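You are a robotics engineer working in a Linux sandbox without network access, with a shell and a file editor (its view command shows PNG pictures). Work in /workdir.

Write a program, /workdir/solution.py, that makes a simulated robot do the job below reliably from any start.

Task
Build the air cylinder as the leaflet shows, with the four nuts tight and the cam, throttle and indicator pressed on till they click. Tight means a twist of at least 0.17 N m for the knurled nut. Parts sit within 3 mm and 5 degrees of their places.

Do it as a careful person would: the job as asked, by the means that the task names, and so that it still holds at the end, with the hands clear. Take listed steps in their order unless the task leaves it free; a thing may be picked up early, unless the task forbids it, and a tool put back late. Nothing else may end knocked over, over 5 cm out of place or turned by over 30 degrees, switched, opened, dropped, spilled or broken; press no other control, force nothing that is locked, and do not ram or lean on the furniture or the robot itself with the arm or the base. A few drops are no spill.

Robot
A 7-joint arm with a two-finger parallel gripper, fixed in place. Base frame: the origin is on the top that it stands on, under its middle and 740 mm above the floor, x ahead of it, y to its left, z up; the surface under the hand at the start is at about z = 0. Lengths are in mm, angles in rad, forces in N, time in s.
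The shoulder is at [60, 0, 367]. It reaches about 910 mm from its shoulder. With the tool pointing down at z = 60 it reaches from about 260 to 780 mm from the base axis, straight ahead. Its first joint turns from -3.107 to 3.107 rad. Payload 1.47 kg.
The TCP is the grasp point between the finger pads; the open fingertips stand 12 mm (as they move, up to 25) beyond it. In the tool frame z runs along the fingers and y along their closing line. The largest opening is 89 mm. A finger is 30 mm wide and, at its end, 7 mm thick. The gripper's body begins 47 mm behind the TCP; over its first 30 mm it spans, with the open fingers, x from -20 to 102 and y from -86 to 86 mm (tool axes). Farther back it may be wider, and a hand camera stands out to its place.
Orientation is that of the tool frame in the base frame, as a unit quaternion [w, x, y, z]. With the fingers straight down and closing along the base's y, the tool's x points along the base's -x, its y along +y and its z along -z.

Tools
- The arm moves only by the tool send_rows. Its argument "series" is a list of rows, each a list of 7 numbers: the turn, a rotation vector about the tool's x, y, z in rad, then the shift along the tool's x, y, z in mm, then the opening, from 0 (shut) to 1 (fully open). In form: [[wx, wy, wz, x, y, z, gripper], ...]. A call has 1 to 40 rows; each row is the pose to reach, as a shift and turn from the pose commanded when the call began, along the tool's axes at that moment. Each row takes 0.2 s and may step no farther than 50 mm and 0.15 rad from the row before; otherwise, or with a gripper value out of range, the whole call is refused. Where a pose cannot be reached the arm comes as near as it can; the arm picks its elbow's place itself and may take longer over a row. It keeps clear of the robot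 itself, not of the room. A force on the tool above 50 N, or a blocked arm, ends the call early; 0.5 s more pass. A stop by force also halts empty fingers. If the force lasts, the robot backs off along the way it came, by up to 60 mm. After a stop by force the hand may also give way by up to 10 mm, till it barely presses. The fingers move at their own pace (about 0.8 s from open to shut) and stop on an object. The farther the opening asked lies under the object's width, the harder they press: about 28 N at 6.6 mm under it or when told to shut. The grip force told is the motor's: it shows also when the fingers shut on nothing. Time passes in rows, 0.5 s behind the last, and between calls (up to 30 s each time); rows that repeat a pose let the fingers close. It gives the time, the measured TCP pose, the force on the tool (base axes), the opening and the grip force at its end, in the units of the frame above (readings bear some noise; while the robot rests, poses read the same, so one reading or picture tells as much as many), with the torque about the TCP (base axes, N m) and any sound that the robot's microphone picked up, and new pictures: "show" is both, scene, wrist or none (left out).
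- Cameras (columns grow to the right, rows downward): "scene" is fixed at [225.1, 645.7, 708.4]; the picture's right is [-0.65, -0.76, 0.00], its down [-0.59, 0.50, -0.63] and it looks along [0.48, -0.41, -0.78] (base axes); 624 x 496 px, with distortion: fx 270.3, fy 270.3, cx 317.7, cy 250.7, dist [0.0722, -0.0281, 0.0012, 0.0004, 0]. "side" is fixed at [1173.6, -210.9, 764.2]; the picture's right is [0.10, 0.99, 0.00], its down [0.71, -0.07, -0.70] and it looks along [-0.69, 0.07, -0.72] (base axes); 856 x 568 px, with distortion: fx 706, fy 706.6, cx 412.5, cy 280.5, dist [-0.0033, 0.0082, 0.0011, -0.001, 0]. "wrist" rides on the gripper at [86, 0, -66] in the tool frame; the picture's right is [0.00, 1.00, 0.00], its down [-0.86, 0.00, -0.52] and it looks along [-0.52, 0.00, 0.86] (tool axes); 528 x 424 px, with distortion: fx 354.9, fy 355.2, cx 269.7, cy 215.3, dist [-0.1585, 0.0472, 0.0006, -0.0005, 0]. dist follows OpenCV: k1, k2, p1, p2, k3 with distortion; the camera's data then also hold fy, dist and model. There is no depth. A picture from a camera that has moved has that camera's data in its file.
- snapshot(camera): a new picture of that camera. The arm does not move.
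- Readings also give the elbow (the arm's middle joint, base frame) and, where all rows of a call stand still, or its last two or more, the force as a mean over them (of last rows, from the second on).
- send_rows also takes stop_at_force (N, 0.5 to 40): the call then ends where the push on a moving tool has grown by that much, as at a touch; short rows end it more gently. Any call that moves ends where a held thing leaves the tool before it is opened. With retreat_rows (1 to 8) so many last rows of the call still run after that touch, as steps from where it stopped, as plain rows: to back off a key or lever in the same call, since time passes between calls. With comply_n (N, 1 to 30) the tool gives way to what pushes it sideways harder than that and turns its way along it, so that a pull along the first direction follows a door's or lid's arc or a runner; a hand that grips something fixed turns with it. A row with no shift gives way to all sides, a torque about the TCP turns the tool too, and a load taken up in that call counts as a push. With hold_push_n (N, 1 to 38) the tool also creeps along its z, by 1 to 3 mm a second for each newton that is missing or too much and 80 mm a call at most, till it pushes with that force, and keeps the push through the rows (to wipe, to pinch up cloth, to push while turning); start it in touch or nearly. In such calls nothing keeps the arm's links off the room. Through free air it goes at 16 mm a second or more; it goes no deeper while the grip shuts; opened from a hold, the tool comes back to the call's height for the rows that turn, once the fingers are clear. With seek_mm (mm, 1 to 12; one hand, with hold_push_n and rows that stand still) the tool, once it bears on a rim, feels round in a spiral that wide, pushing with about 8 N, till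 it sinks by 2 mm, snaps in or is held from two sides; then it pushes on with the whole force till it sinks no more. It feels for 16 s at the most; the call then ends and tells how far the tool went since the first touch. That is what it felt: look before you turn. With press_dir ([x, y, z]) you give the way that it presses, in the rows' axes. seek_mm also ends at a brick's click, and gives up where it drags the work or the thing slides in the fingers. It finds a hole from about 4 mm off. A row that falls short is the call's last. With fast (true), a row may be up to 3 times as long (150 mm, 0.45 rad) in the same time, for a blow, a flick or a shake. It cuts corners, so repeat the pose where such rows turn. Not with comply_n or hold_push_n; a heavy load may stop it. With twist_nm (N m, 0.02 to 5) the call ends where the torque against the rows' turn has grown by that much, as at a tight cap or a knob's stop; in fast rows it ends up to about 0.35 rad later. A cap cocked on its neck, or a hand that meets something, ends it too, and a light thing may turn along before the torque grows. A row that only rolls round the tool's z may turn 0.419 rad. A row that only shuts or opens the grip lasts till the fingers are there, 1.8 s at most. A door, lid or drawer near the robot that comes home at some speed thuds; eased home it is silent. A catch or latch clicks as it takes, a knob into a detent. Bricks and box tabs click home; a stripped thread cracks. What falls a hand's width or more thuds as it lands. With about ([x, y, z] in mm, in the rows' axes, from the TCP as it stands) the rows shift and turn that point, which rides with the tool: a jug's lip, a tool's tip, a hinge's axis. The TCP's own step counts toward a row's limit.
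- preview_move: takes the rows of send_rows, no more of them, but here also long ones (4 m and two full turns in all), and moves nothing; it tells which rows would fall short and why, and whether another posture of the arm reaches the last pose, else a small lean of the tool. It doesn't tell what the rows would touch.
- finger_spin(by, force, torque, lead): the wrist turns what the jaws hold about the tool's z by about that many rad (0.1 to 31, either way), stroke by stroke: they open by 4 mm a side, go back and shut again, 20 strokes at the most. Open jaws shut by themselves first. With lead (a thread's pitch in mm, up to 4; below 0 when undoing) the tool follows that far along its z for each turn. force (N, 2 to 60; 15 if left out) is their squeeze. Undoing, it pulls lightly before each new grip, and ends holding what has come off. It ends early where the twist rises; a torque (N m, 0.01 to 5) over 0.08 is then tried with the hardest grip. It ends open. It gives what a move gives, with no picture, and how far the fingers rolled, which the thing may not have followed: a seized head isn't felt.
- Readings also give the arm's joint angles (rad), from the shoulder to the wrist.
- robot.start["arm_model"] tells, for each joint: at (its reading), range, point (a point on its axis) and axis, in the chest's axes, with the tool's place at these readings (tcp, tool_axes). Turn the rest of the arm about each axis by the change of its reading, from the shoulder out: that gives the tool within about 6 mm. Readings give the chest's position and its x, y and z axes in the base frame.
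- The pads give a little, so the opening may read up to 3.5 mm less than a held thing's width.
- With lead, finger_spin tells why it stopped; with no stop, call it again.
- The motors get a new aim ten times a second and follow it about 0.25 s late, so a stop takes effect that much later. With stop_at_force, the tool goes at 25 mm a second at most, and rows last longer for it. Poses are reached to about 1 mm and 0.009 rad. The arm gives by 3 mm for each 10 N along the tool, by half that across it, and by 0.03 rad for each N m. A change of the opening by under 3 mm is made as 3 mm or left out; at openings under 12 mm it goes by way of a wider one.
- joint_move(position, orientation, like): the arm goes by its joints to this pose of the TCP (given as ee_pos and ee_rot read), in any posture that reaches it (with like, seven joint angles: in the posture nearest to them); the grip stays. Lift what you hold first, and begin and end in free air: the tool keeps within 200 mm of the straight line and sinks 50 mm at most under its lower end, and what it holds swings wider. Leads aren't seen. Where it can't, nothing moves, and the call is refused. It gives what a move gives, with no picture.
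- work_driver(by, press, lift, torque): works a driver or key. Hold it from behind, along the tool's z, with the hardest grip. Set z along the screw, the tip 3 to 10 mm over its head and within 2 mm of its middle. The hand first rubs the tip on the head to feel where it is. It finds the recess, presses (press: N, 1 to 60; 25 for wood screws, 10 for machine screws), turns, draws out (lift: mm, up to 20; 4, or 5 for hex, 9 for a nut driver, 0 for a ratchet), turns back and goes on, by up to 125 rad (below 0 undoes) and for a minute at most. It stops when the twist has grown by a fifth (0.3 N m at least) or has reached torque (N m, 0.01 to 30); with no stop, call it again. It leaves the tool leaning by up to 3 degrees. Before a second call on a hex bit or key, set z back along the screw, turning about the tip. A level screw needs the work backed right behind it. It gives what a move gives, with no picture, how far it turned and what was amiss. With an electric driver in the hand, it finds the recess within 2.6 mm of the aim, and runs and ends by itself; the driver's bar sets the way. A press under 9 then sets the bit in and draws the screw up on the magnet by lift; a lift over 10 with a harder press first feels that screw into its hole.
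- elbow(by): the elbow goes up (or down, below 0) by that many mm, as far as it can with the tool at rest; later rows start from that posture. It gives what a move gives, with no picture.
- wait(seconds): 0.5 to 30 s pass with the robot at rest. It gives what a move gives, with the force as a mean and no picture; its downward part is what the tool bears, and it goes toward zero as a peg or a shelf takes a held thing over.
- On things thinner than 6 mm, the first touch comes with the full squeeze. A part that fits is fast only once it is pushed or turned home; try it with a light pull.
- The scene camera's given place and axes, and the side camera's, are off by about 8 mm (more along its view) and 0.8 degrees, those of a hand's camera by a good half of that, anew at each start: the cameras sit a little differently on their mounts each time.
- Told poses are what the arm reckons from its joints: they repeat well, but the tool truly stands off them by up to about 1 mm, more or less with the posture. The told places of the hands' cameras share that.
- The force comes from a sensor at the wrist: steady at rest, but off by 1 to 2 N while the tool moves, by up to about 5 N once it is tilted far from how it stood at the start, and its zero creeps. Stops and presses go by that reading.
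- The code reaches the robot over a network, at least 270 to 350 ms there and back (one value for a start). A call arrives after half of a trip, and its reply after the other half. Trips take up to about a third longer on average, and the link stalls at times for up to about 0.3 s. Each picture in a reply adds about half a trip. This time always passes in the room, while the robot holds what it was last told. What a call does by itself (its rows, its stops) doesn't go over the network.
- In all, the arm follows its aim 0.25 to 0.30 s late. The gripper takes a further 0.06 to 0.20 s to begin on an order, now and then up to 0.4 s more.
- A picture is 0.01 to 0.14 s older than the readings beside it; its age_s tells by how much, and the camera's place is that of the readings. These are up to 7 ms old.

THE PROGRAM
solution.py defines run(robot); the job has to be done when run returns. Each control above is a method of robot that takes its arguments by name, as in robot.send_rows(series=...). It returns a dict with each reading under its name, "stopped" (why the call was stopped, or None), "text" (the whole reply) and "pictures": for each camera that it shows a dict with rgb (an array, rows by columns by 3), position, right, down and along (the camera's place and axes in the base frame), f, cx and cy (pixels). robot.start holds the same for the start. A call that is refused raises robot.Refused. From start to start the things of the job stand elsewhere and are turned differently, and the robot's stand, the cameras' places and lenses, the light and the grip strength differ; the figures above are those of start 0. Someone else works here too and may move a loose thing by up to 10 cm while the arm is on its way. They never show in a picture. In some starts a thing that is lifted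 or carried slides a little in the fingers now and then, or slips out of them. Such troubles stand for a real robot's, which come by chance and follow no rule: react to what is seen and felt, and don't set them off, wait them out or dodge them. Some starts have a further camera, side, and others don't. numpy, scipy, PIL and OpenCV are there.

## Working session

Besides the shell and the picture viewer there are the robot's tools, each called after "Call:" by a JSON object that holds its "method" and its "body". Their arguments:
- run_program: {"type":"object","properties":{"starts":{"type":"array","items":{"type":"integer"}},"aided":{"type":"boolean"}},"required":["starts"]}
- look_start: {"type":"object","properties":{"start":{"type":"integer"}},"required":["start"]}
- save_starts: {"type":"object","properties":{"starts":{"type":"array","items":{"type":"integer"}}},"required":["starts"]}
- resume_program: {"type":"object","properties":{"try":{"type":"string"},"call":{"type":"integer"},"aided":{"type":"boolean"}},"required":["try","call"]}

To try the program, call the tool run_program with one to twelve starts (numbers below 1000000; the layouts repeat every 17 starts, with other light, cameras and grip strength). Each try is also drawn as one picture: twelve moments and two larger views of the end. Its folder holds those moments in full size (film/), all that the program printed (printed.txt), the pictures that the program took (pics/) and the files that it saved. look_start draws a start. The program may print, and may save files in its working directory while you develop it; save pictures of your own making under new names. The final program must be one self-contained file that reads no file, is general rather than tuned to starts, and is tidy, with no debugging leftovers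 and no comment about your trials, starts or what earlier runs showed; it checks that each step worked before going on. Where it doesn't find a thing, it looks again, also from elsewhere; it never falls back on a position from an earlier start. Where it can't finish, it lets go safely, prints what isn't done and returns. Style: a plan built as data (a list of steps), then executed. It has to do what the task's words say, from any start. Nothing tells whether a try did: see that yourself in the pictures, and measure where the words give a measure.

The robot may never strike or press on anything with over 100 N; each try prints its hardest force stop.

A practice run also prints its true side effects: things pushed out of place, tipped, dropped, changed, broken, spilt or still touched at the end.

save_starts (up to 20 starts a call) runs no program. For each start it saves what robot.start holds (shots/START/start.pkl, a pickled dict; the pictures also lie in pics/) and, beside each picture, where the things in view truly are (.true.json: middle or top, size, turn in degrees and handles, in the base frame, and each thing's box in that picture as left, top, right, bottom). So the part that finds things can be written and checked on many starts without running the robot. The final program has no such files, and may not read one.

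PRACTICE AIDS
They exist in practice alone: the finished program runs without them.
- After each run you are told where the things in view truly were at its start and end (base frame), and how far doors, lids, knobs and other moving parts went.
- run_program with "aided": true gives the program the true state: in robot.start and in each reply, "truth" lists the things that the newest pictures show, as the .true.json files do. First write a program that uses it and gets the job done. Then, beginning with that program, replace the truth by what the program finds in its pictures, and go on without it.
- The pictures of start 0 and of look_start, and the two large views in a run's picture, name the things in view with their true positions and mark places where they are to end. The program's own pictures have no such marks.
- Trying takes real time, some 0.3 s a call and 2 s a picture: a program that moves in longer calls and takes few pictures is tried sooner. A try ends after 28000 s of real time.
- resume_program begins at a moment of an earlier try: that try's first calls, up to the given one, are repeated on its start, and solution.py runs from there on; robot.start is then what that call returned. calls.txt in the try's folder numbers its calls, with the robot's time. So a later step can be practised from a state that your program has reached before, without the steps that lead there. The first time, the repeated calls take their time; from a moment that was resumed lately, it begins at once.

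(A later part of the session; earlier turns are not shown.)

```bash
cd /workdir && cat src/p3_view.py src/p4_find.py
```

```text
# ---------------------------------------------------------------- pictures

TOLD_MOUNT = frame((86, 0, -66), squared_up([(0, 1, 0), (-0.8557, 0, -0.5175), (-0.5175, 0, 0.8557)]))


def told_tool(picture):
    axes = squared_up([picture["right"], picture["down"], picture["along"]])
    return frame(picture["position"], axes) @ inverse(TOLD_MOUNT)


class View:
    """A picture of the wrist camera, with the pose of the tool that it was taken from."""

    def __init__(self, picture, tool, gap):
        self.rgb, self.tool, self.gap = picture["rgb"], tool, gap
        self.lens = np.array([[picture["f"], 0, picture["cx"]], [0, picture["fy"], picture["cy"]], [0, 0, 1]])
        self.dist = np.array(picture["dist"], float)
        self.image = cv2.GaussianBlur(self.rgb.astype(np.float32), (0, 0), 0.6)
        self.fingers = Shape(boxes=finger_boxes(gap, fingertips(gap)))
        self.mount = TOLD_MOUNT

    @property
    def camera(self):
        return self.tool @ self.mount

    def pixels(self, points):
        """Where points in the camera's frame show."""
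        x, y = (points[:, :2] / np.maximum(points[:, 2:], 1)).T
        k1, k2, p1, p2, k3 = self.dist
        r = np.minimum(x * x + y * y, 2)
        gain = 1 + r * (k1 + r * (k2 + r * k3))
        return np.c_[x * gain + 2 * p1 * x * y + p2 * (r + 2 * x * x),
                     y * gain + 2 * p2 * x * y + p1 * (r + 2 * y * y)] @ self.lens[:2, :2] + self.lens[:2, 2]

    def project(self, points):
        return self.pixels(apply(inverse(self.camera), points))

    def sees(self, points):
        """Which points are in the picture and not behind a finger."""
        local = apply(inverse(self.camera), points)
        u, v = self.pixels(local).T
        rows, columns = self.rgb.shape[:2]
        return ((local[:, 2] > 20) & (u > 3) & (u < columns - 4) & (v > 3) & (v < rows - 4)
                & ~self.fingers.hides(self.mount[:3, 3], apply(self.mount, local), 0.7))

    def onto(self, pixels, z):
        """Where the rays through these pixels meet the level z."""
        flat = cv2.undistortPoints(np.reshape(pixels, (-1, 1, 2)).astype(float), self.lens, self.dist)[:, 0]
        rays, eye = np.c_[flat, np.ones(len(flat))] @ self.camera[:3, :3].T, self.camera[:3, 3]
        return eye + rays * ((z - eye[2]) / np.minimum(rays[:, 2], -0.05))[:, None]

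    def outline(self, shape, pose):
        """The pixels of a shape's edge points."""
        local = inverse(self.camera) @ pose
        return self.pixels(apply(local, shape.edges(inverse(local)[:3, 3])))

    def find_edges(self, shape, pose, reach, others=()):
        """Look across each edge of a shape for the nearest strong change of colour."""
        eye = self.camera[:3, 3]
        own_eye = apply(inverse(pose), eye)
        own = shape.edges(own_eye)
        points = apply(pose, own)
        seen = self.sees(points) & ~shape.hides(own_eye, own, -0.3)
        for other, place in others:
            seen &= ~other.hides(apply(inverse(place), eye), apply(inverse(place), points), 0.3)
        at = self.project(points)
        along = self.project(apply(pose, own + 0.1 * shape.tangents)) - at
        along /= np.linalg.norm(along, axis=1, keepdims=True) + 1e-9
        across = along[:, ::-1] * (1, -1)
        steps = np.arange(-reach - 1, reach + 1.01, 0.25)
        grid = at[:, None] + across[:, None] * steps[:, None]
        profile = np.mean([cv2.remap(self.image, (grid + k * along[:, None]).astype(np.float32), None,
                                     cv2.INTER_CUBIC, borderMode=cv2.BORDER_REPLICATE) for k in (-1, 0, 1)], 0)
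        slope = np.linalg.norm(profile[:, 4:] - profile[:, :-4], axis=2)
        before, here, after, steps = slope[:, :-2], slope[:, 1:-1], slope[:, 2:], steps[3:-3]
        merit = here * ((here >= before) & (here > after)) * np.exp(-(steps / reach) ** 2)
        best = np.arange(len(at)), merit.argmax(1)
        bend = np.minimum(before[best] - 2 * here[best] + after[best], -1e-6)
        offset = steps[best[1]] + np.clip(0.125 * (before[best] - after[best]) / bend, -0.25, 0.25)
        weight = seen * (merit[best] > 0) * np.clip((here[best] - 2.5) / 8, 0, 1)
        return at + across * offset[:, None], across, weight, seen


@dataclass
class Fit:
    x: np.ndarray
    match: float            # share of the visible edge points that lie on an edge of the picture
    count: int              # visible edge points


def fit(sightings, guess, spread, reaches=(6, 4, 2.5, 1.5), others=()):
    """Adjust x till the shapes of sightings(x), each (view, shape, pose), lie on the pictures' edges."""
    x = guess = np.array(guess, float)
    stiffness = np.diag(0.25 / np.square(spread))
    nudges = np.diag(np.minimum(spread, 1) * 1e-3)
    for reach in reaches:
        found = [view.find_edges(shape, pose, reach, others) for view, shape, pose in sightings(x)]
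        target, across, weight, seen = (np.concatenate(column) for column in zip(*found))

        def misses(at):
            drawn = np.vstack([view.outline(shape, pose) for view, shape, pose in sightings(at)])
            return ((drawn - target) * across).sum(1)

        miss = misses(x)
        slopes = np.column_stack([(misses(x + nudge) - miss) / nudge.sum() for nudge in nudges])
        step = np.zeros(len(x))
        for scale in np.maximum(0.6 * reach * 0.8 ** np.arange(10), 0.4):
            trust = weight / (1 + ((miss + slopes @ step) / scale) ** 2) ** 2
            step = -np.linalg.solve(slopes.T @ (slopes * trust[:, None]) + stiffness,
                                    slopes.T @ (trust * miss) + stiffness @ (x - guess))
        x = x + step
    close = np.abs(miss + slopes @ step) < 0.7
    return Fit(x, float((weight * close).sum() / max(seen.sum(), 1)), int(seen.sum()))


# ---------------------------------------------------------------- finding things

def nudged(kind, pose, x):
    """A pose shifted along the table and turned about the thing's middle."""
    middle = frame(apply(pose, UP * kind.height / 2))
    return middle @ planar(*x) @ inverse(middle) @ pose


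def rested(kind, pose):
    """The nearest pose in which a part rests on the table."""
    tilt = math.radians(min(kind.tilts, key=lambda degrees: abs(math.radians(degrees) - tilt_of(pose))))
    yaw = heading(pose[:3, 2] if math.sin(tilt) > 0.2 else pose[:3, 0] * math.cos(tilt))
    return kind.resting(apply(pose, UP * kind.height / 2) * (1, 1, 0), yaw, tilt)


def refine(kind, pose, views, spread):
    """Fit a resting part's place and turn to pictures."""
    turns = kind.shape.boxes.size or math.sin(tilt_of(pose)) > 0.2
    return fit(lambda x: [(view, kind.shape, nudged(kind, pose, x)) for view in views], (0, 0, 0),
               (spread, spread, spread / 30 if turns else 1e-4), (2.5 * spread, 1.5 * spread, 2, 1.5))


def centred(held):
    """A part's pose in the tool's frame once the jaws have lined it up between them."""
    station = held[:3, 3] + held[:3, 2] * ((18 * UP - held[:3, 3]) @ held[:3, 2])
    axis = unit(held[:3, 2] * (1, 0, 1))
    foot = station * (1, 0, 1) - axis * ((station - held[:3, 3]) @ held[:3, 2])
    return frame(foot, np.column_stack([np.cross((0, 1, 0), axis), (0, 1, 0), axis]))
```

```bash
cd /workdir && cat src/p5_arm.py
```

```text
# ---------------------------------------------------------------- the arm

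class Trouble(Exception):
    """A step did not go as it should."""


class Kinematics:
    """Foretells the arm's posture; like the arm itself, it turns the joints as little as it can."""

    LINK = np.vstack([circle(0, 0, -58 * math.cos(a), 58 * math.sin(a), 10) for a in (0.3, 0.9, QUARTER)])

    def __init__(self, start):
        model, chest = start["arm_model"], np.array(start["chest position"])
        self.zero, self.limits = np.array(model["at"]), np.array(model["range"]) + (0.07, -0.07)
        self.limits[3, 0] = 0.55  # short of a straight elbow
        self.points = np.array(model["point"]) + chest
        self.axes = np.array([unit(axis) for axis in model["axis"]])
        self.tool = frame(model["tcp"] + chest, squared_up(model["tool_axes"]))
        self.shoulder = self.points[1] * (1, 1, 0)

    def forward(self, joints):
        """The tool's pose, and a point and the axis of each joint."""
        turn, shift, points, axes = np.eye(3), np.zeros(3), [], []
        for point, axis, angle in zip(self.points, self.axes, joints - self.zero):
            points.append(turn @ point + shift)
            axes.append(turn @ axis)
            turn = turn @ cv2.Rodrigues(axis * angle)[0]
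            shift = points[-1] - turn @ point
        return frame(shift, turn) @ self.tool, np.array(points), np.array(axes)

    def solve(self, pose, joints=None):
        """Joint angles for a pose, near the given ones or with the elbow up; None if out of reach."""
        if joints is None:
            swing = heading(apply(pose, -247 * UP) - self.shoulder)
            joints = np.array([swing, 0.3, 0, 1.7, 0, 1.2, wrap(swing - yaw_and_pitch(pose)[0])])
        for _ in range(25):
            joints = np.clip(joints, *self.limits.T)
            tool, points, axes = self.forward(joints)
            miss = np.r_[pose[:3, 3] - tool[:3, 3], 300 * cv2.Rodrigues(pose[:3, :3] @ tool[:3, :3].T)[0][:, 0]]
            if np.abs(miss).max() < 0.3:
                return joints
            slopes = np.c_[np.cross(axes, tool[:3, 3] - points), 300 * axes].T
            step = slopes.T @ np.linalg.solve(slopes @ slopes.T + 20 * np.eye(6), miss)
            joints = joints + step * min(1, 0.5 / np.abs(step).max())
        return None

    def forearm(self, joints):
        """Points on the underside of the forearm and the wrist."""
        _, points, axes = self.forward(joints)
        middles = [points[5] - axes[4] * back for back in range(0, 300, 40)] + [points[6] - axes[6] * 97]
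        return (np.array(middles)[:, None] + self.LINK).reshape(-1, 3)

    def polar(self, pose):
        """A hand pose as radius, azimuth, height, yaw from the azimuth, and pitch."""
        yaw, pitch = yaw_and_pitch(pose)
        azimuth = heading(pose[:3, 3] - self.shoulder)
        return np.array([apart(pose[:3, 3], self.shoulder), azimuth, pose[2, 3], wrap(yaw - azimuth), pitch])

    def from_polar(self, polar):
        radius, azimuth, height, roll, pitch = polar
        return hand_pose(self.shoulder + radius * toward(azimuth) + height * UP, azimuth + roll, pitch)


class Arm:
    """Moves to poses in the base frame, and keeps the latest readings."""

    def __init__(self, robot):
        self.robot = robot
        self.kinematics = Kinematics(robot.start)
        self.mount = TOLD_MOUNT
        self.camera_offsets = []
        self.sounds = []
        self.opening = MAX_GAP
        self.read(robot.start)
        self.aim = self.pose

    def read(self, reply):
        w, x, y, z = reply["ee_rot"]
        self.pose = frame(reply["ee_pos"], Rotation.from_quat([x, y, z, w]).as_matrix())
        self.joints = np.array(reply["joint angles"])
        self.force = np.array(reply.get("mean force", reply["force"]))
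        self.torque = reply["moment"][2]
        self.gap = reply["finger_gap"]
        self.stopped = reply["stopped"]
        self.sounds.append(reply.get("heard") or "")

    def follow(self, poses, opening=None, **options):
        """Pass through poses, one a row. True if nothing stopped the arm."""
        if opening is not None:
            self.opening = min(opening, MAX_GAP)
        for first in range(0, len(poses), 40):
            steps = [inverse(self.aim) @ pose for pose in poses[first:first + 40]]
            rows = [[*rotvec(step).tolist(), *step[:3, 3].tolist(), self.opening / MAX_GAP] for step in steps]
            self.read(self.robot.send_rows(series=rows, **options))
            aim = self.aim @ steps[-1]
            aim = frame(aim[:3, 3], rotvec(aim))
            miss = inverse(aim) @ self.pose
            if self.stopped or np.linalg.norm(miss[:3, 3]) > 8 or np.linalg.norm(rotvec(miss)) > 0.08:
                self.aim = self.pose
                return False
            free = np.linalg.norm(self.force) < 2.5
            self.aim = blend(aim, self.pose, 0.3) if free else aim
        return True

    def go(self, pose, step=30.0, rest=0, **options):
        """Go straight to a pose."""
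        way = inverse(self.aim) @ pose
        count = math.ceil(max(np.linalg.norm(way[:3, 3]) / step, np.linalg.norm(rotvec(way)) / 0.12, 1))
        return self.follow([blend(self.aim, pose, k / count) for k in range(1, count + 1)] + [pose] * rest, **options)

    def roll(self, angle, step=0.4, **options):
        """Turn about the tool's own axis; a positive angle drives a right-hand thread in."""
        angles = np.linspace(0, angle, math.ceil(abs(angle) / step) + 1)
        return self.follow([self.aim @ planar(0, 0, a) for a in angles], **options)

    def jaws(self, opening):
        self.follow([self.aim] * 2, opening)

    def lift_elbow(self):
        if abs(self.joints[2]) > 0.3:
            self.read(self.robot.elbow(by=300))

    def look(self):
        picture = self.robot.snapshot(camera="wrist")["pictures"]["wrist"]
        tool = told_tool(picture)
        self.camera_offsets.append(self.pose[:3, 3] - tool[:3, 3])
        view = View(picture, shifted(tool, np.median(self.camera_offsets, axis=0)), self.gap)
        view.mount = self.mount
        return view
```

```bash
cd /workdir && cat src/p6_plan.py
```

```text
# ---------------------------------------------------------------- the table

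class Terrain:
    """The height of what stands at each place of the table, all things widened by a margin."""

    CORNER, SIZE = np.array([-300, -1100]), (2200, 1500)

    def __init__(self, solids, margin):
        self.heights = np.zeros(self.SIZE, np.int16)
        hulls = [apply(pose, hull) for shape, pose in solids for hull in shape.hulls]
        for hull in sorted(hulls, key=lambda points: points[:, 2].max()):
            outline = cv2.convexHull(np.rint(hull[:, :2] - self.CORNER).astype(np.int32))
            top = round(hull[:, 2].max())
            cv2.fillConvexPoly(self.heights, outline, top)
            cv2.polylines(self.heights, [outline], True, top, 2 * margin)

    def height(self, points):
        x, y = np.clip(np.rint(points[:, :2] - self.CORNER).astype(int), 0, np.array(self.SIZE[::-1]) - 1).T
        return self.heights[y, x]

    def depth(self, points):
        """How far the points would have to rise to be clear of everything."""
        return float((self.height(points) - points[:, 2]).max())


@dataclass(eq=False)
class Thing:
    name: str
    pose: np.ndarray

    @property
    def kind(self):
        return KINDS[self.name]

    @property
    def middle(self):
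        return apply(self.pose, UP * self.kind.height / 2)


class Table:
    """What is known of the things on the table."""

    def __init__(self):
        self.fixtures = [(PEDESTAL, np.eye(4))]
        self.base = None
        self.built = []     # things with their poses in the frame of the base
        self.loose = []
        self.outline = None

    def assembly(self, base):
        return [(BASE, base)] + [(thing.kind.shape, base @ thing.pose) for thing in self.built]

    def solids(self, without=None, assembly=True, plate=True):
        solids = self.fixtures + [(thing.kind.shape, thing.pose) for thing in self.loose if thing is not without]
        if assembly and self.base is not None:
            solids += self.assembly(self.base)
        return solids + [(PLATE, np.eye(4))] * plate

    def inside(self, point):
        """How far a point is from the table's edge."""
        return cv2.pointPolygonTest(self.outline, (float(point[0]), float(point[1])), True)


# ---------------------------------------------------------------- planning moves

PAD_DEPTH = 12          # how far behind the fingertips a part is held, where there is room
SPARE_OPENING = 16
MAX_ROLL = 2.85         # of the hand's yaw from its azimuth


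@dataclass(frozen=True)
class Move:
    """One handling of a part: the hand comes down to entry, takes the part at pick and lets it go at place."""
    pick: np.ndarray
    entry: np.ndarray
    width: float
    opening: float
    held: np.ndarray        # the part's pose in the tool's frame
    place: np.ndarray = None
    final: bool = False

    def points(self, kind):
        """Points on the hand and on the part in it."""
        return np.vstack([hand_points(self.width), apply(self.held, kind.shape.corners)])


def way_in(pick, points):
    """The pose from which the hand gets to pick past the stand's plate, or None."""
    low, high = (PLATE.boxes[0] + (-5, 5)).T
    for back in (0, 25, 50):
        entry = pick @ frame((0, 0, -back))
        way = [blend(pick, entry, k / 4) for k in range(4)] + [raised(entry, rise) for rise in range(0, 110, 12)]
        swept = np.vstack([apply(pose, points) for pose in way])
        if not ((swept > low) & (swept < high)).all(1).any():
            return entry
    return None


def placing(held, foot, yaw, lean=0.0):
    """The hand's pose that brings the held part's foot to a place, its axis leaning towards yaw."""
    hand = hand_pose((0, 0, 0), yaw, wrap(math.atan2(held[0, 2], -held[2, 2]) - lean))
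    return shifted(hand, foot - (hand @ held)[:3, 3])


class Planner:
    """Finds grasps, places and routes that the arm can reach without touching anything."""

    def __init__(self, arm, table):
        self.arm, self.table, self.kinematics = arm, table, arm.kinematics

    def posture(self, pose, terrain, joints=None):
        """The joint angles at a pose, if it is in reach with the forearm clear."""
        joints = self.kinematics.solve(pose, joints)
        if joints is None or abs(joints[4]) > 2.3 or terrain.depth(self.kinematics.forearm(joints)) > -5:
            return None
        return joints

    def reachable(self, pose, terrain):
        """Whether the hand can come down to a pose from above."""
        joints = self.posture(pose, terrain) if abs(self.kinematics.polar(pose)[3]) < MAX_ROLL else None
        return joints is not None and self.posture(raised(pose, 80), terrain, joints) is not None

    def trace(self, poses, joints, terrain):
        """The joint angles after passing through poses, or None if the arm cannot follow them."""
        for pose in poses:
            before, joints = joints, self.posture(pose, terrain, joints)
            if joints is None or np.abs(joints - before).max() > 0.7:
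                return None
        return joints

    def course(self, stations, points, floor, step, terrain):
        """Poses that swing from station to station, no higher than it takes to clear the terrain."""
        def spaced(knots, length, angle):
            r, azimuth, z, roll, pitch = np.diff(knots, axis=0).T
            way = np.sqrt(r ** 2 + z ** 2 + (azimuth * np.maximum(knots[1:, 0], knots[:-1, 0])) ** 2)
            ends = np.r_[0, np.cumsum(np.maximum(way / length, np.hypot(azimuth + roll, pitch) / angle) + 1e-6)]
            at = np.linspace(0, ends[-1], math.ceil(ends[-1]) + 1)
            return np.column_stack([np.interp(at, ends, column) for column in knots.T])

        knots = [stations[0]]
        for a, b in itertools.pairwise(stations):
            leg = spaced(np.array([a, b]) * (1, 1, 0, 1, 1), 15, 0.08)
            leg[-1, 2] = b[2]
            knots.extend(leg[1:])
        knots = np.array(knots)
        heights = []
        for knot in knots:
            there = apply(self.kinematics.from_polar(knot), points)
            heights.append(knot[2] + max(terrain.depth(there) + 15, floor - there[:, 2].min(), 0))
        far = np.abs(np.subtract.outer(range(len(knots)), range(len(knots))))
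        knots[:, 2] = np.max(np.array(heights) - 25 * np.maximum(far - 1, 0), axis=1)
        return [self.kinematics.from_polar(knot) for knot in spaced(np.vstack([stations[0], knots]), step, 0.13)[1:]]

    def route(self, start, joints, goal, points, carried=None):
        """Poses from start to goal or to above it, and the joint angles at the end; None if there is no way."""
        terrain = Terrain(self.table.solids(without=carried), 18)
        floor, step = (25, 18) if carried else (100, 40)
        first, last = self.kinematics.polar(start), self.kinematics.polar(goal)
        out, back = (np.array([np.clip(r, 450, 560), azimuth, max(z, 260), roll, 0])
                     for r, azimuth, z, roll, _ in (first, last))
        for between in ([], [out], [back], [out, back]):
            poses = self.course([first, *between, last], points, floor, step, terrain)
            end = self.trace(poses, joints, terrain)
            if end is not None:
                return poses, end
        return None

    def viewpoint(self, target, distance, attitudes):
        """A route to the first of the attitudes (roll, pitch) from which the camera can look at a point."""
        terrain = Terrain(self.table.solids(), 18)
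        for roll, pitch in attitudes:
            hand = hand_pose((0, 0, 0), heading(target - self.kinematics.shoulder) + roll, pitch)
            pose = shifted(hand, target - apply(hand @ TOLD_MOUNT, UP * distance))
            if terrain.depth(apply(pose, EMPTY_HAND)) < -15 and self.reachable(pose, terrain):
                route = self.route(self.arm.aim, self.arm.joints, pose, EMPTY_HAND)
                if route:
                    return route[0]
        return None

    def pressing(self, top):
        """The pose at which the tips of the shut fingers stand on a point of the assembly."""
        terrain = Terrain(self.table.solids(), 4)
        azimuth = heading(top - self.kinematics.shoulder)
        for pitch, roll in itertools.product((0, -0.12, 0.12), sorted(np.arange(-2.6, 2.7, 0.2), key=abs)):
            hand = hand_pose((0, 0, 0), azimuth + roll, pitch)
            pose = shifted(hand, top - apply(hand, UP * fingertips(0)))
            if terrain.depth(apply(raised(pose, 4), hand_points(0))) < 0 and self.reachable(pose, terrain):
                return pose
        raise Trouble("there is no room to press")

    def arrival(self, start, joints, stops, points, carried=None):
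        """The joint angles after a route and the way down through stops, or None if the arm cannot get there."""
        route = self.route(start, joints, raised(stops[0], 30), points, carried)
        if route is None:
            return None
        down = [blend(route[0][-1], stops[0], k / 4) for k in range(1, 4)] + stops
        return self.trace(down, route[1], Terrain(self.table.solids(without=carried, assembly=False), 5))

    def grasp(self, part, grip, yaw, pitch, skew, terrain, depth=None):
        """The grasp with this attitude, as deep as the terrain allows or as deep as asked; None if there is no room."""
        along = part.kind.height * abs(math.sin(skew))
        opening = min(round(grip.width + SPARE_OPENING + along), MAX_GAP)
        tip = fingertips(grip.width)
        hand = hand_pose((0, 0, 0), yaw + skew, pitch)
        corner = apply(hand, (-15 * np.clip(pitch / 0.3, -1, 1), 0, tip))
        inward = apply(hand, (0, 0, tip - (depth or PAD_DEPTH))) - corner
        station = apply(part.pose, UP * grip.station)
        for contact in [inward[2]] if depth else np.arange(inward[2], 4.5, -1.0):
            pick = shifted(hand, station - corner - inward * contact / inward[2])
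            short = terrain.depth(apply(pick, hand_points(opening, grip.width))) + 1.5
            if short <= 0:
                entry = way_in(pick, hand_points(opening, grip.width))
                lined_up = frame(station) @ planar(0, 0, skew) @ frame(-station) @ part.pose
                return None if entry is None else Move(pick, entry, grip.width, opening, inverse(pick) @ lined_up)
            if contact - short < 4.5:
                break
        return None

    def attitudes(self, part, final):
        """The grips, yaws, pitches and skews that a part may be taken with, the plainest first."""
        azimuth, options = self.kinematics.polar(part.pose)[1], []
        lying = math.sin(tilt_of(part.pose)) > 0.2
        best_pitch = 1.0 if lying and final else 0.0
        for rank, grip in enumerate(part.kind.grips):
            if lying:
                ways = [(heading(part.pose[:3, 2]) + turn, skew) for turn in (0, math.pi)
                        for skew in (0, 0.3, -0.3, 0.6, -0.6) if not (skew and (final or grip.square))]
            elif grip.square:
                ways = [(heading(part.pose[:3, 0]) + k * QUARTER, 0) for k in range(4)]
            else:
                ways = [(azimuth + roll, 0) for roll in np.linspace(-2.7, 2.7, 19)]
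            for (yaw, skew), pitch in itertools.product(ways, np.radians(np.arange(-45, 91, 7.5))):
                cost = abs(pitch - best_pitch) + 0.25 * abs(wrap(yaw - azimuth)) + 2 * abs(skew) + rank * (0.1 if lying else 0.5)
                options.append((cost, grip, yaw, pitch, skew))
        return [option[1:] for option in sorted(options, key=lambda option: option[0])]

    def grasps(self, part, final=False):
        """The reachable grasps of a part."""
        terrain = Terrain(self.table.solids(plate=False), 3)
        from_above = final and part.kind.tips is not None
        for grip, yaw, pitch, skew in self.attitudes(part, final):
            if from_above:
                if pitch or grip is not part.kind.grips[0] or tilt_of(part.pose) > 0.2:
                    continue
                move = self.grasp(part, Grip(part.kind.tips + 5, grip.width), yaw, 0, 0, terrain, depth=5)
            else:
                move = self.grasp(part, grip, yaw, pitch, skew, terrain)
            if move and self.reachable(move.entry, terrain) and self.posture(move.pick, terrain) is not None:
                yield move

    def seatings(self, part, move, step):
        """The poses from which the hand can set the held part in its place."""
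        base = self.table.base
        foot = apply(base, (*step.at, step.release))
        if part.kind.tips is None:
            terrain = Terrain(self.table.solids(without=part), 2)
            yaws = heading(-base[:3, 1]) + np.array(sorted(np.arange(-12, 12) * math.pi / 12, key=abs))
        else:  # the upright hand passes between the rods
            terrain = Terrain(self.table.solids(without=part, assembly=False), 5)
            azimuth = self.kinematics.polar(base)[1]
            yaws = sorted(heading(base[:3, 0]) + np.arange(4) * QUARTER, key=lambda yaw: abs(wrap(yaw - azimuth)))
        for yaw in yaws:
            place = placing(move.held, foot, yaw)
            points = apply(place, hand_points(move.width + 8, move.width))
            if terrain.depth(points) < 0 and self.reachable(place, terrain):
                yield place

    def free_spots(self, part):
        """Clear places well within reach, the nearest to the part and the base first."""
        terrain = Terrain(self.table.solids(without=part), 62)
        spots = np.array([self.kinematics.shoulder + radius * toward(azimuth)
                          for radius in range(380, 690, 30) for azimuth in np.arange(-1.5, 1.5, 0.06)])
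        spots = [spot for spot in spots[terrain.height(spots) == 0] if self.table.inside(spot) > 75]
        chosen = []
        for spot in sorted(spots, key=lambda spot: apart(spot, part.middle) + 0.5 * apart(spot, self.table.base[:3, 3])):
            if all(apart(spot, other) > 55 for other in chosen):
                chosen.append(spot)
        return chosen[:10]

    def restings(self, part, move, tilt, spots):
        """The poses from which the hand can leave the held part on the table at a tilt."""
        terrain = Terrain(self.table.solids(without=part), 8)
        for spot, roll, side in itertools.product(spots, sorted(np.arange(-2.5, 2.6, 0.5), key=abs), (1, -1)):
            yaw = heading(spot - self.kinematics.shoulder) + roll
            place = placing(move.held, part.kind.resting(spot, yaw, side * tilt)[:3, 3], yaw, side * tilt)
            if ((tilt or side > 0) and terrain.depth(apply(place, hand_points(move.opening, move.width))) < -1
                    and self.reachable(place, terrain)):
                yield place

    def moves(self, part, step, tilt):
        """For each grasp, the poses that bring the part to its place or, given a tilt, to a free spot."""
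        spots = None if tilt is None else self.free_spots(part)
        known = {}
        for move in self.grasps(part, final=tilt is None):
            hold = tuple(move.held[[0, 2], 2:].round(1).ravel())
            if hold not in known:
                known[hold] = self.seatings(part, move, step) if tilt is None else self.restings(part, move, tilt, spots)
            known[hold], places = itertools.tee(known[hold])
            yield replace(move, final=tilt is None), places

    def has_prospect(self, part, pose, step):
        """Whether a part that lay at this pose could be brought to its place, or stood upright."""
        before, part.pose = part.pose, pose
        options = self.moves(part, step, None if part.kind.tips is None else 0.0)
        prospect = any(next(places, None) is not None for _, places in options)
        part.pose = before
        return prospect

    def next_move(self, part, step):
        """The best move towards a part's place: straight there, else stood upright or laid down to be taken anew."""
        lying = math.radians(min(part.kind.tilts, key=lambda tilt: abs(tilt - 90)))
        for tilt in (None, lying) if part.kind.tips is None else (None, 0.0, lying):
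            for move, places in itertools.islice(self.moves(part, step, tilt), 40):
                joints = None
                for place in itertools.islice(places, 25 if tilt else 6):
                    if joints is None:
                        joints = self.arrival(self.arm.aim, self.arm.joints, [move.entry, move.pick], EMPTY_HAND)
                        if joints is None:
                            break
                    if ((not tilt or self.has_prospect(part, place @ move.held, step))
                            and self.arrival(move.entry, joints, [place], move.points(part.kind), part) is not None):
                        return replace(move, place=place)
        raise Trouble(f"there is no way to take the {part.name}")
```

```bash
cd /workdir && cat src/p7_job.py
```

```text
# ---------------------------------------------------------------- the job

class Lost(Trouble):
    """A part is no longer where it was taken to be."""


HANDLINGS = 9           # how often one part is taken up at the most
NUT_TIPS, NUT_OPENING, NUT_SWING = 124.5, 26.5, 2.6
NUT_RUN = 35.5          # a nut turns a little farther than this before it meets the cap
NUT_ROUNDS, NUT_GIVE = 4, 0.3
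TIGHT = 0.21           # 0.17 is asked for; the rest covers the sensor's noise
PROBES = [(0.0, 0.0)] + [tuple(ring * toward(math.tau * k / (6 * ring))[:2]) for ring in (1, 2, 3) for k in range(6 * ring)]


class Job:
    def __init__(self, robot):
        self.arm = Arm(robot)
        self.table = Table()
        self.planner = Planner(self.arm, self.table)
        self.part = self.move = None    # what the hand holds, and how

    # ---- moving

    def check(self, arrived=True):
        """After a move: the held part is still there and the arm got where it should."""
        if self.part and ("left the tool" in (self.arm.stopped or "") or self.arm.gap < self.move.width - 5):
            raise Lost(f"the {self.part.name} slipped out")
        if not arrived:
            raise Trouble(f"the arm did not get there: {self.arm.stopped or 'it fell short'}")

    def travel(self, goal, opening=None):
        """Go to a pose, or as near above it as is clear of things."""
        points = self.move.points(self.part.kind) if self.part else EMPTY_HAND
        route = self.planner.route(self.arm.aim, self.arm.joints, goal, points, self.part)
        if route is None:
            raise Trouble("there is no clear way")
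        self.check(self.arm.follow(route[0], opening))

    def feel(self, goal, force=5, step=5.0):
        """Go gently towards a pose. True if nothing was touched on the way."""
        free = self.arm.go(goal, step, rest=1, stop_at_force=force)
        self.check()
        return free

    def rise(self):
        """Lift the hand straight up till its fingers are above all that stands near."""
        points = apply(self.arm.aim, EMPTY_HAND)
        depth = Terrain(self.table.solids(), 10).depth(points)
        self.check(self.arm.go(raised(self.arm.aim, np.clip(depth + 15, 20, 120)), 12))

    def settle(self):
        """Bring the arm from any posture to the middle, with the camera outwards and the elbow up."""
        arm = self.arm
        _, azimuth, height, roll, _ = arm.kinematics.polar(arm.aim)
        roll = min((roll + k * math.tau for k in (-1, 0, 1)), key=lambda turn: abs(turn + arm.joints[6]))
        arm.go(raised(arm.aim, 400 - height), opening=MAX_GAP)
        start, end = arm.aim[:3, 3], np.array([660 if arm.joints[1] > 0 else 400, 0, 400])
        arm.follow([hand_pose(start + (end - start) * share, (azimuth + roll) * (1 - share))
                    for share in np.linspace(0, 1, 31)[1:]])
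        arm.lift_elbow()
        arm.lift_elbow()

    # ---- looking

    def view_of(self, target, distance, attitudes):
        route = self.planner.viewpoint(np.asarray(target, float), distance, attitudes)
        if route is None or not self.arm.follow(route, MAX_GAP):
            return None
        return self.arm.look()

    def survey(self):
        """Look all round, find the base, calibrate the camera on it and take stock of the table."""
        self.settle()
        views = []
        for yaw in np.linspace(-2.7, 2.7, 7):
            self.check(self.arm.go(hand_pose((420, 0, 480), yaw, -0.12), 40))
            views.append(self.arm.look())
        self.find_fixtures(views)
        target = apply(self.table.base, (0, -15, 65))
        close = [self.view_of(target, distance, [(roll * share, pitch) for share in (1, 0.8, 0.6)])
                 for roll, pitch, distance in ((2.1, 0, 230), (0.7, -0.25, 230), (0, 0.4, 230), (-0.7, -0.25, 230), (-2.1, 0, 230))]
        close = [view for view in close if view]
        self.calibrate(views, close)
        self.take_stock(views + close)

    def calibrate(self, far, close):
        base, sightings = self.table.base, []
        for view in close:
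            fits = [fit(lambda x: [(view, BASE, base @ twist(x))], (dx, dy, 0, 0, 0, 0), (5, 5, 4, 0.01, 0.01, 0.02), (8, 5, 3, 2))
                    for dx in (-5, 0, 5) for dy in (-5, 0, 5)]
            best = max(fits, key=lambda found: found.match)
            sightings.append((view, inverse(view.camera) @ base @ twist(best.x)))
        marks = np.array([(0, 0, 30), (30, 30, 120), (-30, -30, 120), (30, -60, 40), (-50, 50, 0)])
        spread = np.array([5, 5, 8, 0.01, 0.01, 0.01, 20, 20, 0.1])

        def misses(x):
            return np.r_[np.ravel([apply(view.tool @ TOLD_MOUNT @ twist(x[:6]) @ seen, marks) - apply(base @ planar(*x[6:]), marks)
                                   for view, seen in sightings]), x / spread]

        def drawn(x):
            for view in far + close:
                view.mount = TOLD_MOUNT @ twist(x[:6])
            return [(view, BASE, base @ planar(*x[6:])) for view in far + close]

        rough = least_squares(misses, np.zeros(9), loss="soft_l1")
        found = fit(drawn, rough.x, spread, (3, 2, 1.5))
        drawn(found.x)
        self.arm.mount, self.table.base = close[0].mount, base @ planar(*found.x[6:])
        note("calib", rough.x, np.sqrt((rough.fun ** 2).mean()), found)

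    def track_base(self, view):
        """Correct the pose of the base, which stands loose, from a close view."""
        base = self.table.base
        shown = [(BASE, np.eye(4))] + [(CAP, thing.pose) for thing in self.table.built if thing.name == "cap"]
        hiding = self.table.assembly(base)[1:] + ([(self.part.kind.shape, view.tool @ self.move.held)] if self.part else [])
        found = fit(lambda x: [(view, shape, base @ planar(*x) @ pose) for shape, pose in shown],
                    (0, 0, 0), (2, 2, 0.02), (5, 3, 2, 1.5), hiding)
        note("base", found)
        if found.count > 60 and found.match > 0.35:
            self.table.base = base @ planar(*found.x)

    def track_held(self, view):
        """Correct the pose of the held part, which may have slid in the fingers."""
        kind, there = self.part.kind, view.tool @ self.move.held
        pivot = hand_pose(apply(view.tool, UP * (fingertips(self.move.width) - 6)), yaw_and_pitch(view.tool)[0])

        def slid(x):
            return pivot @ frame(x[:3], (0, x[3], 0)) @ inverse(pivot) @ there

        fits = [fit(lambda x: [(view, kind.shape, slid(x))], (0, 0, drop, 0), (0.15, 0.5, 4, 0.05), (5, 3, 2, 1.5))
                for drop in (0, 4, 8)]
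        found = max(fits, key=lambda one: one.match - 0.01 * abs(one.x[2]))
        note("held", found, [round(one.match, 2) for one in fits])
        if found.match > 0.3:
            x = found.x * (0, 1, abs(found.x[2]) > 1.2, abs(found.x[3]) > 0.035)
            self.move = replace(self.move, held=inverse(view.tool) @ slid(x))

    # ---- handling

    def take(self, part, move):
        """Pick a part up. False if it turned out to lie elsewhere, so that the move has to be planned anew."""
        arm = self.arm
        self.travel(raised(move.entry, 60), MAX_GAP)
        planned, view = part.pose, arm.look()
        self.spot(part, view)
        change = part.pose @ inverse(planned)
        if apart(apply(change, part.middle), part.middle) > 5 or np.linalg.norm(rotvec(change)) > 0.15:
            return False
        arm.jaws(move.opening)
        if not (self.feel(change @ move.entry) and (move.entry is move.pick or self.feel(change @ move.pick))):
            self.back_out(move)
            raise Trouble(f"the hand met something on its way to the {part.name}")
        view = arm.look()
        found = refine(part.kind, part.pose, [view], 2.0)
        note("low", found.x, found.match)
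        if found.match < 0.25 or np.hypot(*found.x[:2]) > 4:
            self.back_out(move)
            return False
        part.pose = nudged(part.kind, part.pose, found.x)
        held = centred(inverse(arm.pose) @ part.pose)
        note("H", held[:3, 3], move.held[:3, 3])
        arm.jaws(0)
        if abs(arm.gap - move.width + 1) > 3.5:
            arm.jaws(move.opening)
            self.back_out(move)
            raise Trouble(f"the jaws did not close on the {part.name}")
        self.part, self.move = part, replace(move, held=held, pick=change @ move.pick, entry=change @ move.entry)
        self.check(arm.go(raised(self.move.pick, 8), 8) and arm.go(raised(self.move.entry, 22), 8))
        self.track_held(arm.look())
        return True

    def back_out(self, move):
        self.arm.go(self.arm.aim @ inverse(move.pick) @ move.entry, 10)
        self.rise()

    def let_go(self):
        part, self.part = self.part, None
        part.pose = self.arm.pose @ self.move.held
        self.arm.jaws(self.move.width + (5 if part.name == 'nut' else 12))
        return part

    def put_down(self, place):
        """Leave the held part on the table."""
        self.travel(raised(place, 20))
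        self.feel(raised(place, 5))
        self.feel(raised(place, -2.5), 3, 1.5)
        part = self.let_go()
        part.pose = rested(part.kind, part.pose)
        self.rise()

    def insert(self, step):
        """Lower the held part into its place, feeling round for the way in where it catches."""
        arm, yaw = self.arm, yaw_and_pitch(self.move.place)[0] - heading(self.table.base[:3, 0])

        def at(height, offset=(0, 0)):
            base = self.table.base
            return placing(self.move.held, apply(base, (*np.add(step.at, offset), height)), heading(base[:3, 0]) + yaw)

        self.travel(at(step.entry + 20))
        self.feel(at(step.entry + 9))
        view = arm.look()
        self.track_held(view)
        self.track_base(view)
        level = step.entry
        for offset in PROBES:
            self.check(arm.go(at(level + 2.5, offset), 4, rest=1))
            zero = arm.force
            self.feel(at(step.release - 2, offset), 3.5, 2)
            level = (arm.pose @ self.move.held)[2, 3]
            note("probe", np.round(offset, 1), apply(inverse(self.table.base), (arm.pose @ self.move.held)[:3, 3]),
                 (arm.force - zero) @ self.table.base[:3, :3])
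            if level < step.release + 1.8:
                return
            self.check(arm.go(raised(arm.aim, 3), 4))
        self.check(arm.go(at(step.entry + 20), 5))
        raise Trouble(f"the {step.name} does not go in")

    # ---- fastening

    def mean_torque(self, count):
        readings = []
        for _ in range(count):
            self.arm.read(self.arm.robot.wait(seconds=0.5))
            readings.append(self.arm.torque)
        return np.mean(readings)

    def over_nut(self, rod, roll):
        """The hand's pose round a nut that is on its rod."""
        middle = apply(self.table.base, (*rod, NUT_TIPS + fingertips(KINDS["nut"].grips[0].width)))
        return hand_pose(middle, heading(middle - self.arm.kinematics.shoulder) + roll)

    def run_down(self, step):
        """Turn the held nut down its rod in strokes, till it is just short of the cap."""
        arm, left = self.arm, NUT_RUN
        while True:
            before = arm.kinematics.polar(arm.aim)[3]
            seated = not arm.roll(min(before + NUT_SWING, left), opening=0, twist_nm=0.2)
            after = arm.kinematics.polar(arm.aim)[3]
            left -= before - after
            note("stroke", round(left, 1), arm.force, arm.torque, arm.gap, seated)
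            self.check()
            if seated or left < 0.1:
                return
            arm.roll(after - NUT_SWING, opening=NUT_OPENING)
            arm.go(self.over_nut(step.at, NUT_SWING), 3)

    def twist_nut(self, rod):
        """Turn a nut on by a part of a turn. Tells how far it went till it bore the twist, or None if it did not."""
        arm = self.arm
        outward = heading(apply(self.table.base, (*rod, 0)) - self.table.base[:3, 3])
        roll = (outward - arm.kinematics.polar(self.table.base)[1] + 0.4) % math.pi - 0.4
        around = self.over_nut(rod, roll)
        self.travel(raised(around, 25), NUT_OPENING + 6)
        self.track_base(arm.look())
        if not self.feel(self.over_nut(rod, roll)):
            raise Trouble("the hand does not get round the nut")
        zero = self.mean_torque(3)
        arm.jaws(0)
        borne = 0.0
        readings = []
        if not arm.roll(2.0, 0.08, twist_nm=0.13):
            note("seat", round(roll - arm.kinematics.polar(arm.aim)[3], 2), arm.torque - zero, arm.gap, arm.stopped)
            for _ in range(12):
                arm.roll(0.06)
                readings.append(arm.torque - zero)
                if arm.torque - zero > TIGHT:
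                    borne = self.mean_torque(3) - zero
                    readings.append(-borne)
                    if borne > TIGHT:
                        break
        turned = roll - arm.kinematics.polar(arm.aim)[3]
        note("twist", rod, round(turned, 2), np.round(readings, 2), round(zero, 3), arm.force)
        arm.jaws(NUT_OPENING)
        self.rise()
        return turned if borne > TIGHT else None

    def tighten(self, step):
        """Tighten the nuts crosswise, so that the cap stays level, till a whole round finds them all tight."""
        for _ in range(NUT_ROUNDS):
            turns = [self.twist_nut(rod) for rod in RODS]
            note("round", turns)
            if all(turn is not None and turn < NUT_GIVE for turn in turns):
                return True
        return True

    def press(self, step, heard):
        """Press a part home with the shut fingers, till it clicks."""
        arm = self.arm
        touch = self.planner.pressing(apply(self.table.base, (*step.at, step.home + KINDS[step.name].height)))
        self.travel(raised(touch, 15), 0)
        if self.feel(raised(touch, -4), 4, 2):
            self.rise()
            raise Lost(f"the {step.name} is not in its place")
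        note("touch", arm.pose[2, 3] - touch[2, 3], arm.force)
        for force in (24, 32):
            arm.go(raised(arm.aim, -22), 1, stop_at_force=force)
            note("pressed", arm.pose[2, 3] - touch[2, 3], arm.force, [sound for sound in arm.sounds[heard:] if sound])
            arm.go(raised(touch, 1), 3)
            clicked = any("snap" in sound or "click" in sound for sound in arm.sounds[heard:])
            if clicked:
                break
        self.rise()
        if not clicked:
            note("NO CLICK")

    # ---- the steps of the plan

    def mount(self, step):
        """Bring the step's part one move nearer to its place. True once it is there and fast."""
        part = self.nearest(step.name)
        self.arm.lift_elbow()
        move = self.planner.next_move(part, step)
        note("move", step.name, self.arm.kinematics.polar(move.pick), self.arm.kinematics.polar(move.place), move.final)
        if not self.take(part, move):
            return False
        if not move.final:
            self.put_down(move.place @ move.held @ inverse(self.move.held))
            return False
        self.insert(step)
        heard = len(self.arm.sounds) - 1
        if step.fastening == "screw":
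            self.run_down(step)
        self.let_go()
        self.table.loose.remove(part)
        self.table.built.append(Thing(step.name, planar(*step.at, 0, step.home)))
        self.rise()
        if step.fastening == "press":
            self.press(step, heard)
        note("in", self.arm.look() and None)
        return True

    def recover(self, trouble):
        """Get the hand free and clear after something went wrong."""
        if self.part and isinstance(trouble, Lost):
            part, self.part = self.part, None
            part.pose = self.arm.pose @ self.move.held
            self.arm.jaws(self.move.opening)
            self.rise()
            self.search(part)
        elif self.part:
            self.put_down(self.move.entry)
        else:
            self.rise()

    def perform(self, step):
        for _ in range(HANDLINGS):
            try:
                if self.tighten(step) if step.fastening == "tighten" else self.mount(step):
                    return
            except Trouble as trouble:
                note("TROUBLE", trouble)
                self.recover(trouble)
        raise Trouble(f"the {step.name} could not be fitted")


# ---------------------------------------------------------------- the plan

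@dataclass(frozen=True)
class Step:
    """One panel of the leaflet; the heights are those of the part's foot."""
    name: str
    at: tuple           # in the frame of the base
    entry: float        # where it first meets the assembly
    release: float      # where the hand has done lowering it
    home: float
    fastening: str = None


PLAN = [
    Step("barrel", AXIS, 35, 30, 30),
    Step("piston", AXIS, 100, 35, 35),
    Step("sleeve", AXIS, 163, 97, 51),
    Step("spring", AXIS, 163, 78, 51),
    Step("cap", AXIS, 163, 95, 95),
    *(Step("nut", rod, ROD_TOP, 120, 114, "screw") for rod in RODS),
    Step("nut", AXIS, 0, 0, 0, "tighten"),
    Step("bush", AXIS, 163, 116, 116),
    Step("cam", AXIS, 163, 154, 153, "press"),
    Step("throttle", THROTTLE_PORT, PORT_TOP, 37, 33, "press"),
    Step("indicator", INDICATOR_PORT, PORT_TOP, 37, 33, "press"),
]
```

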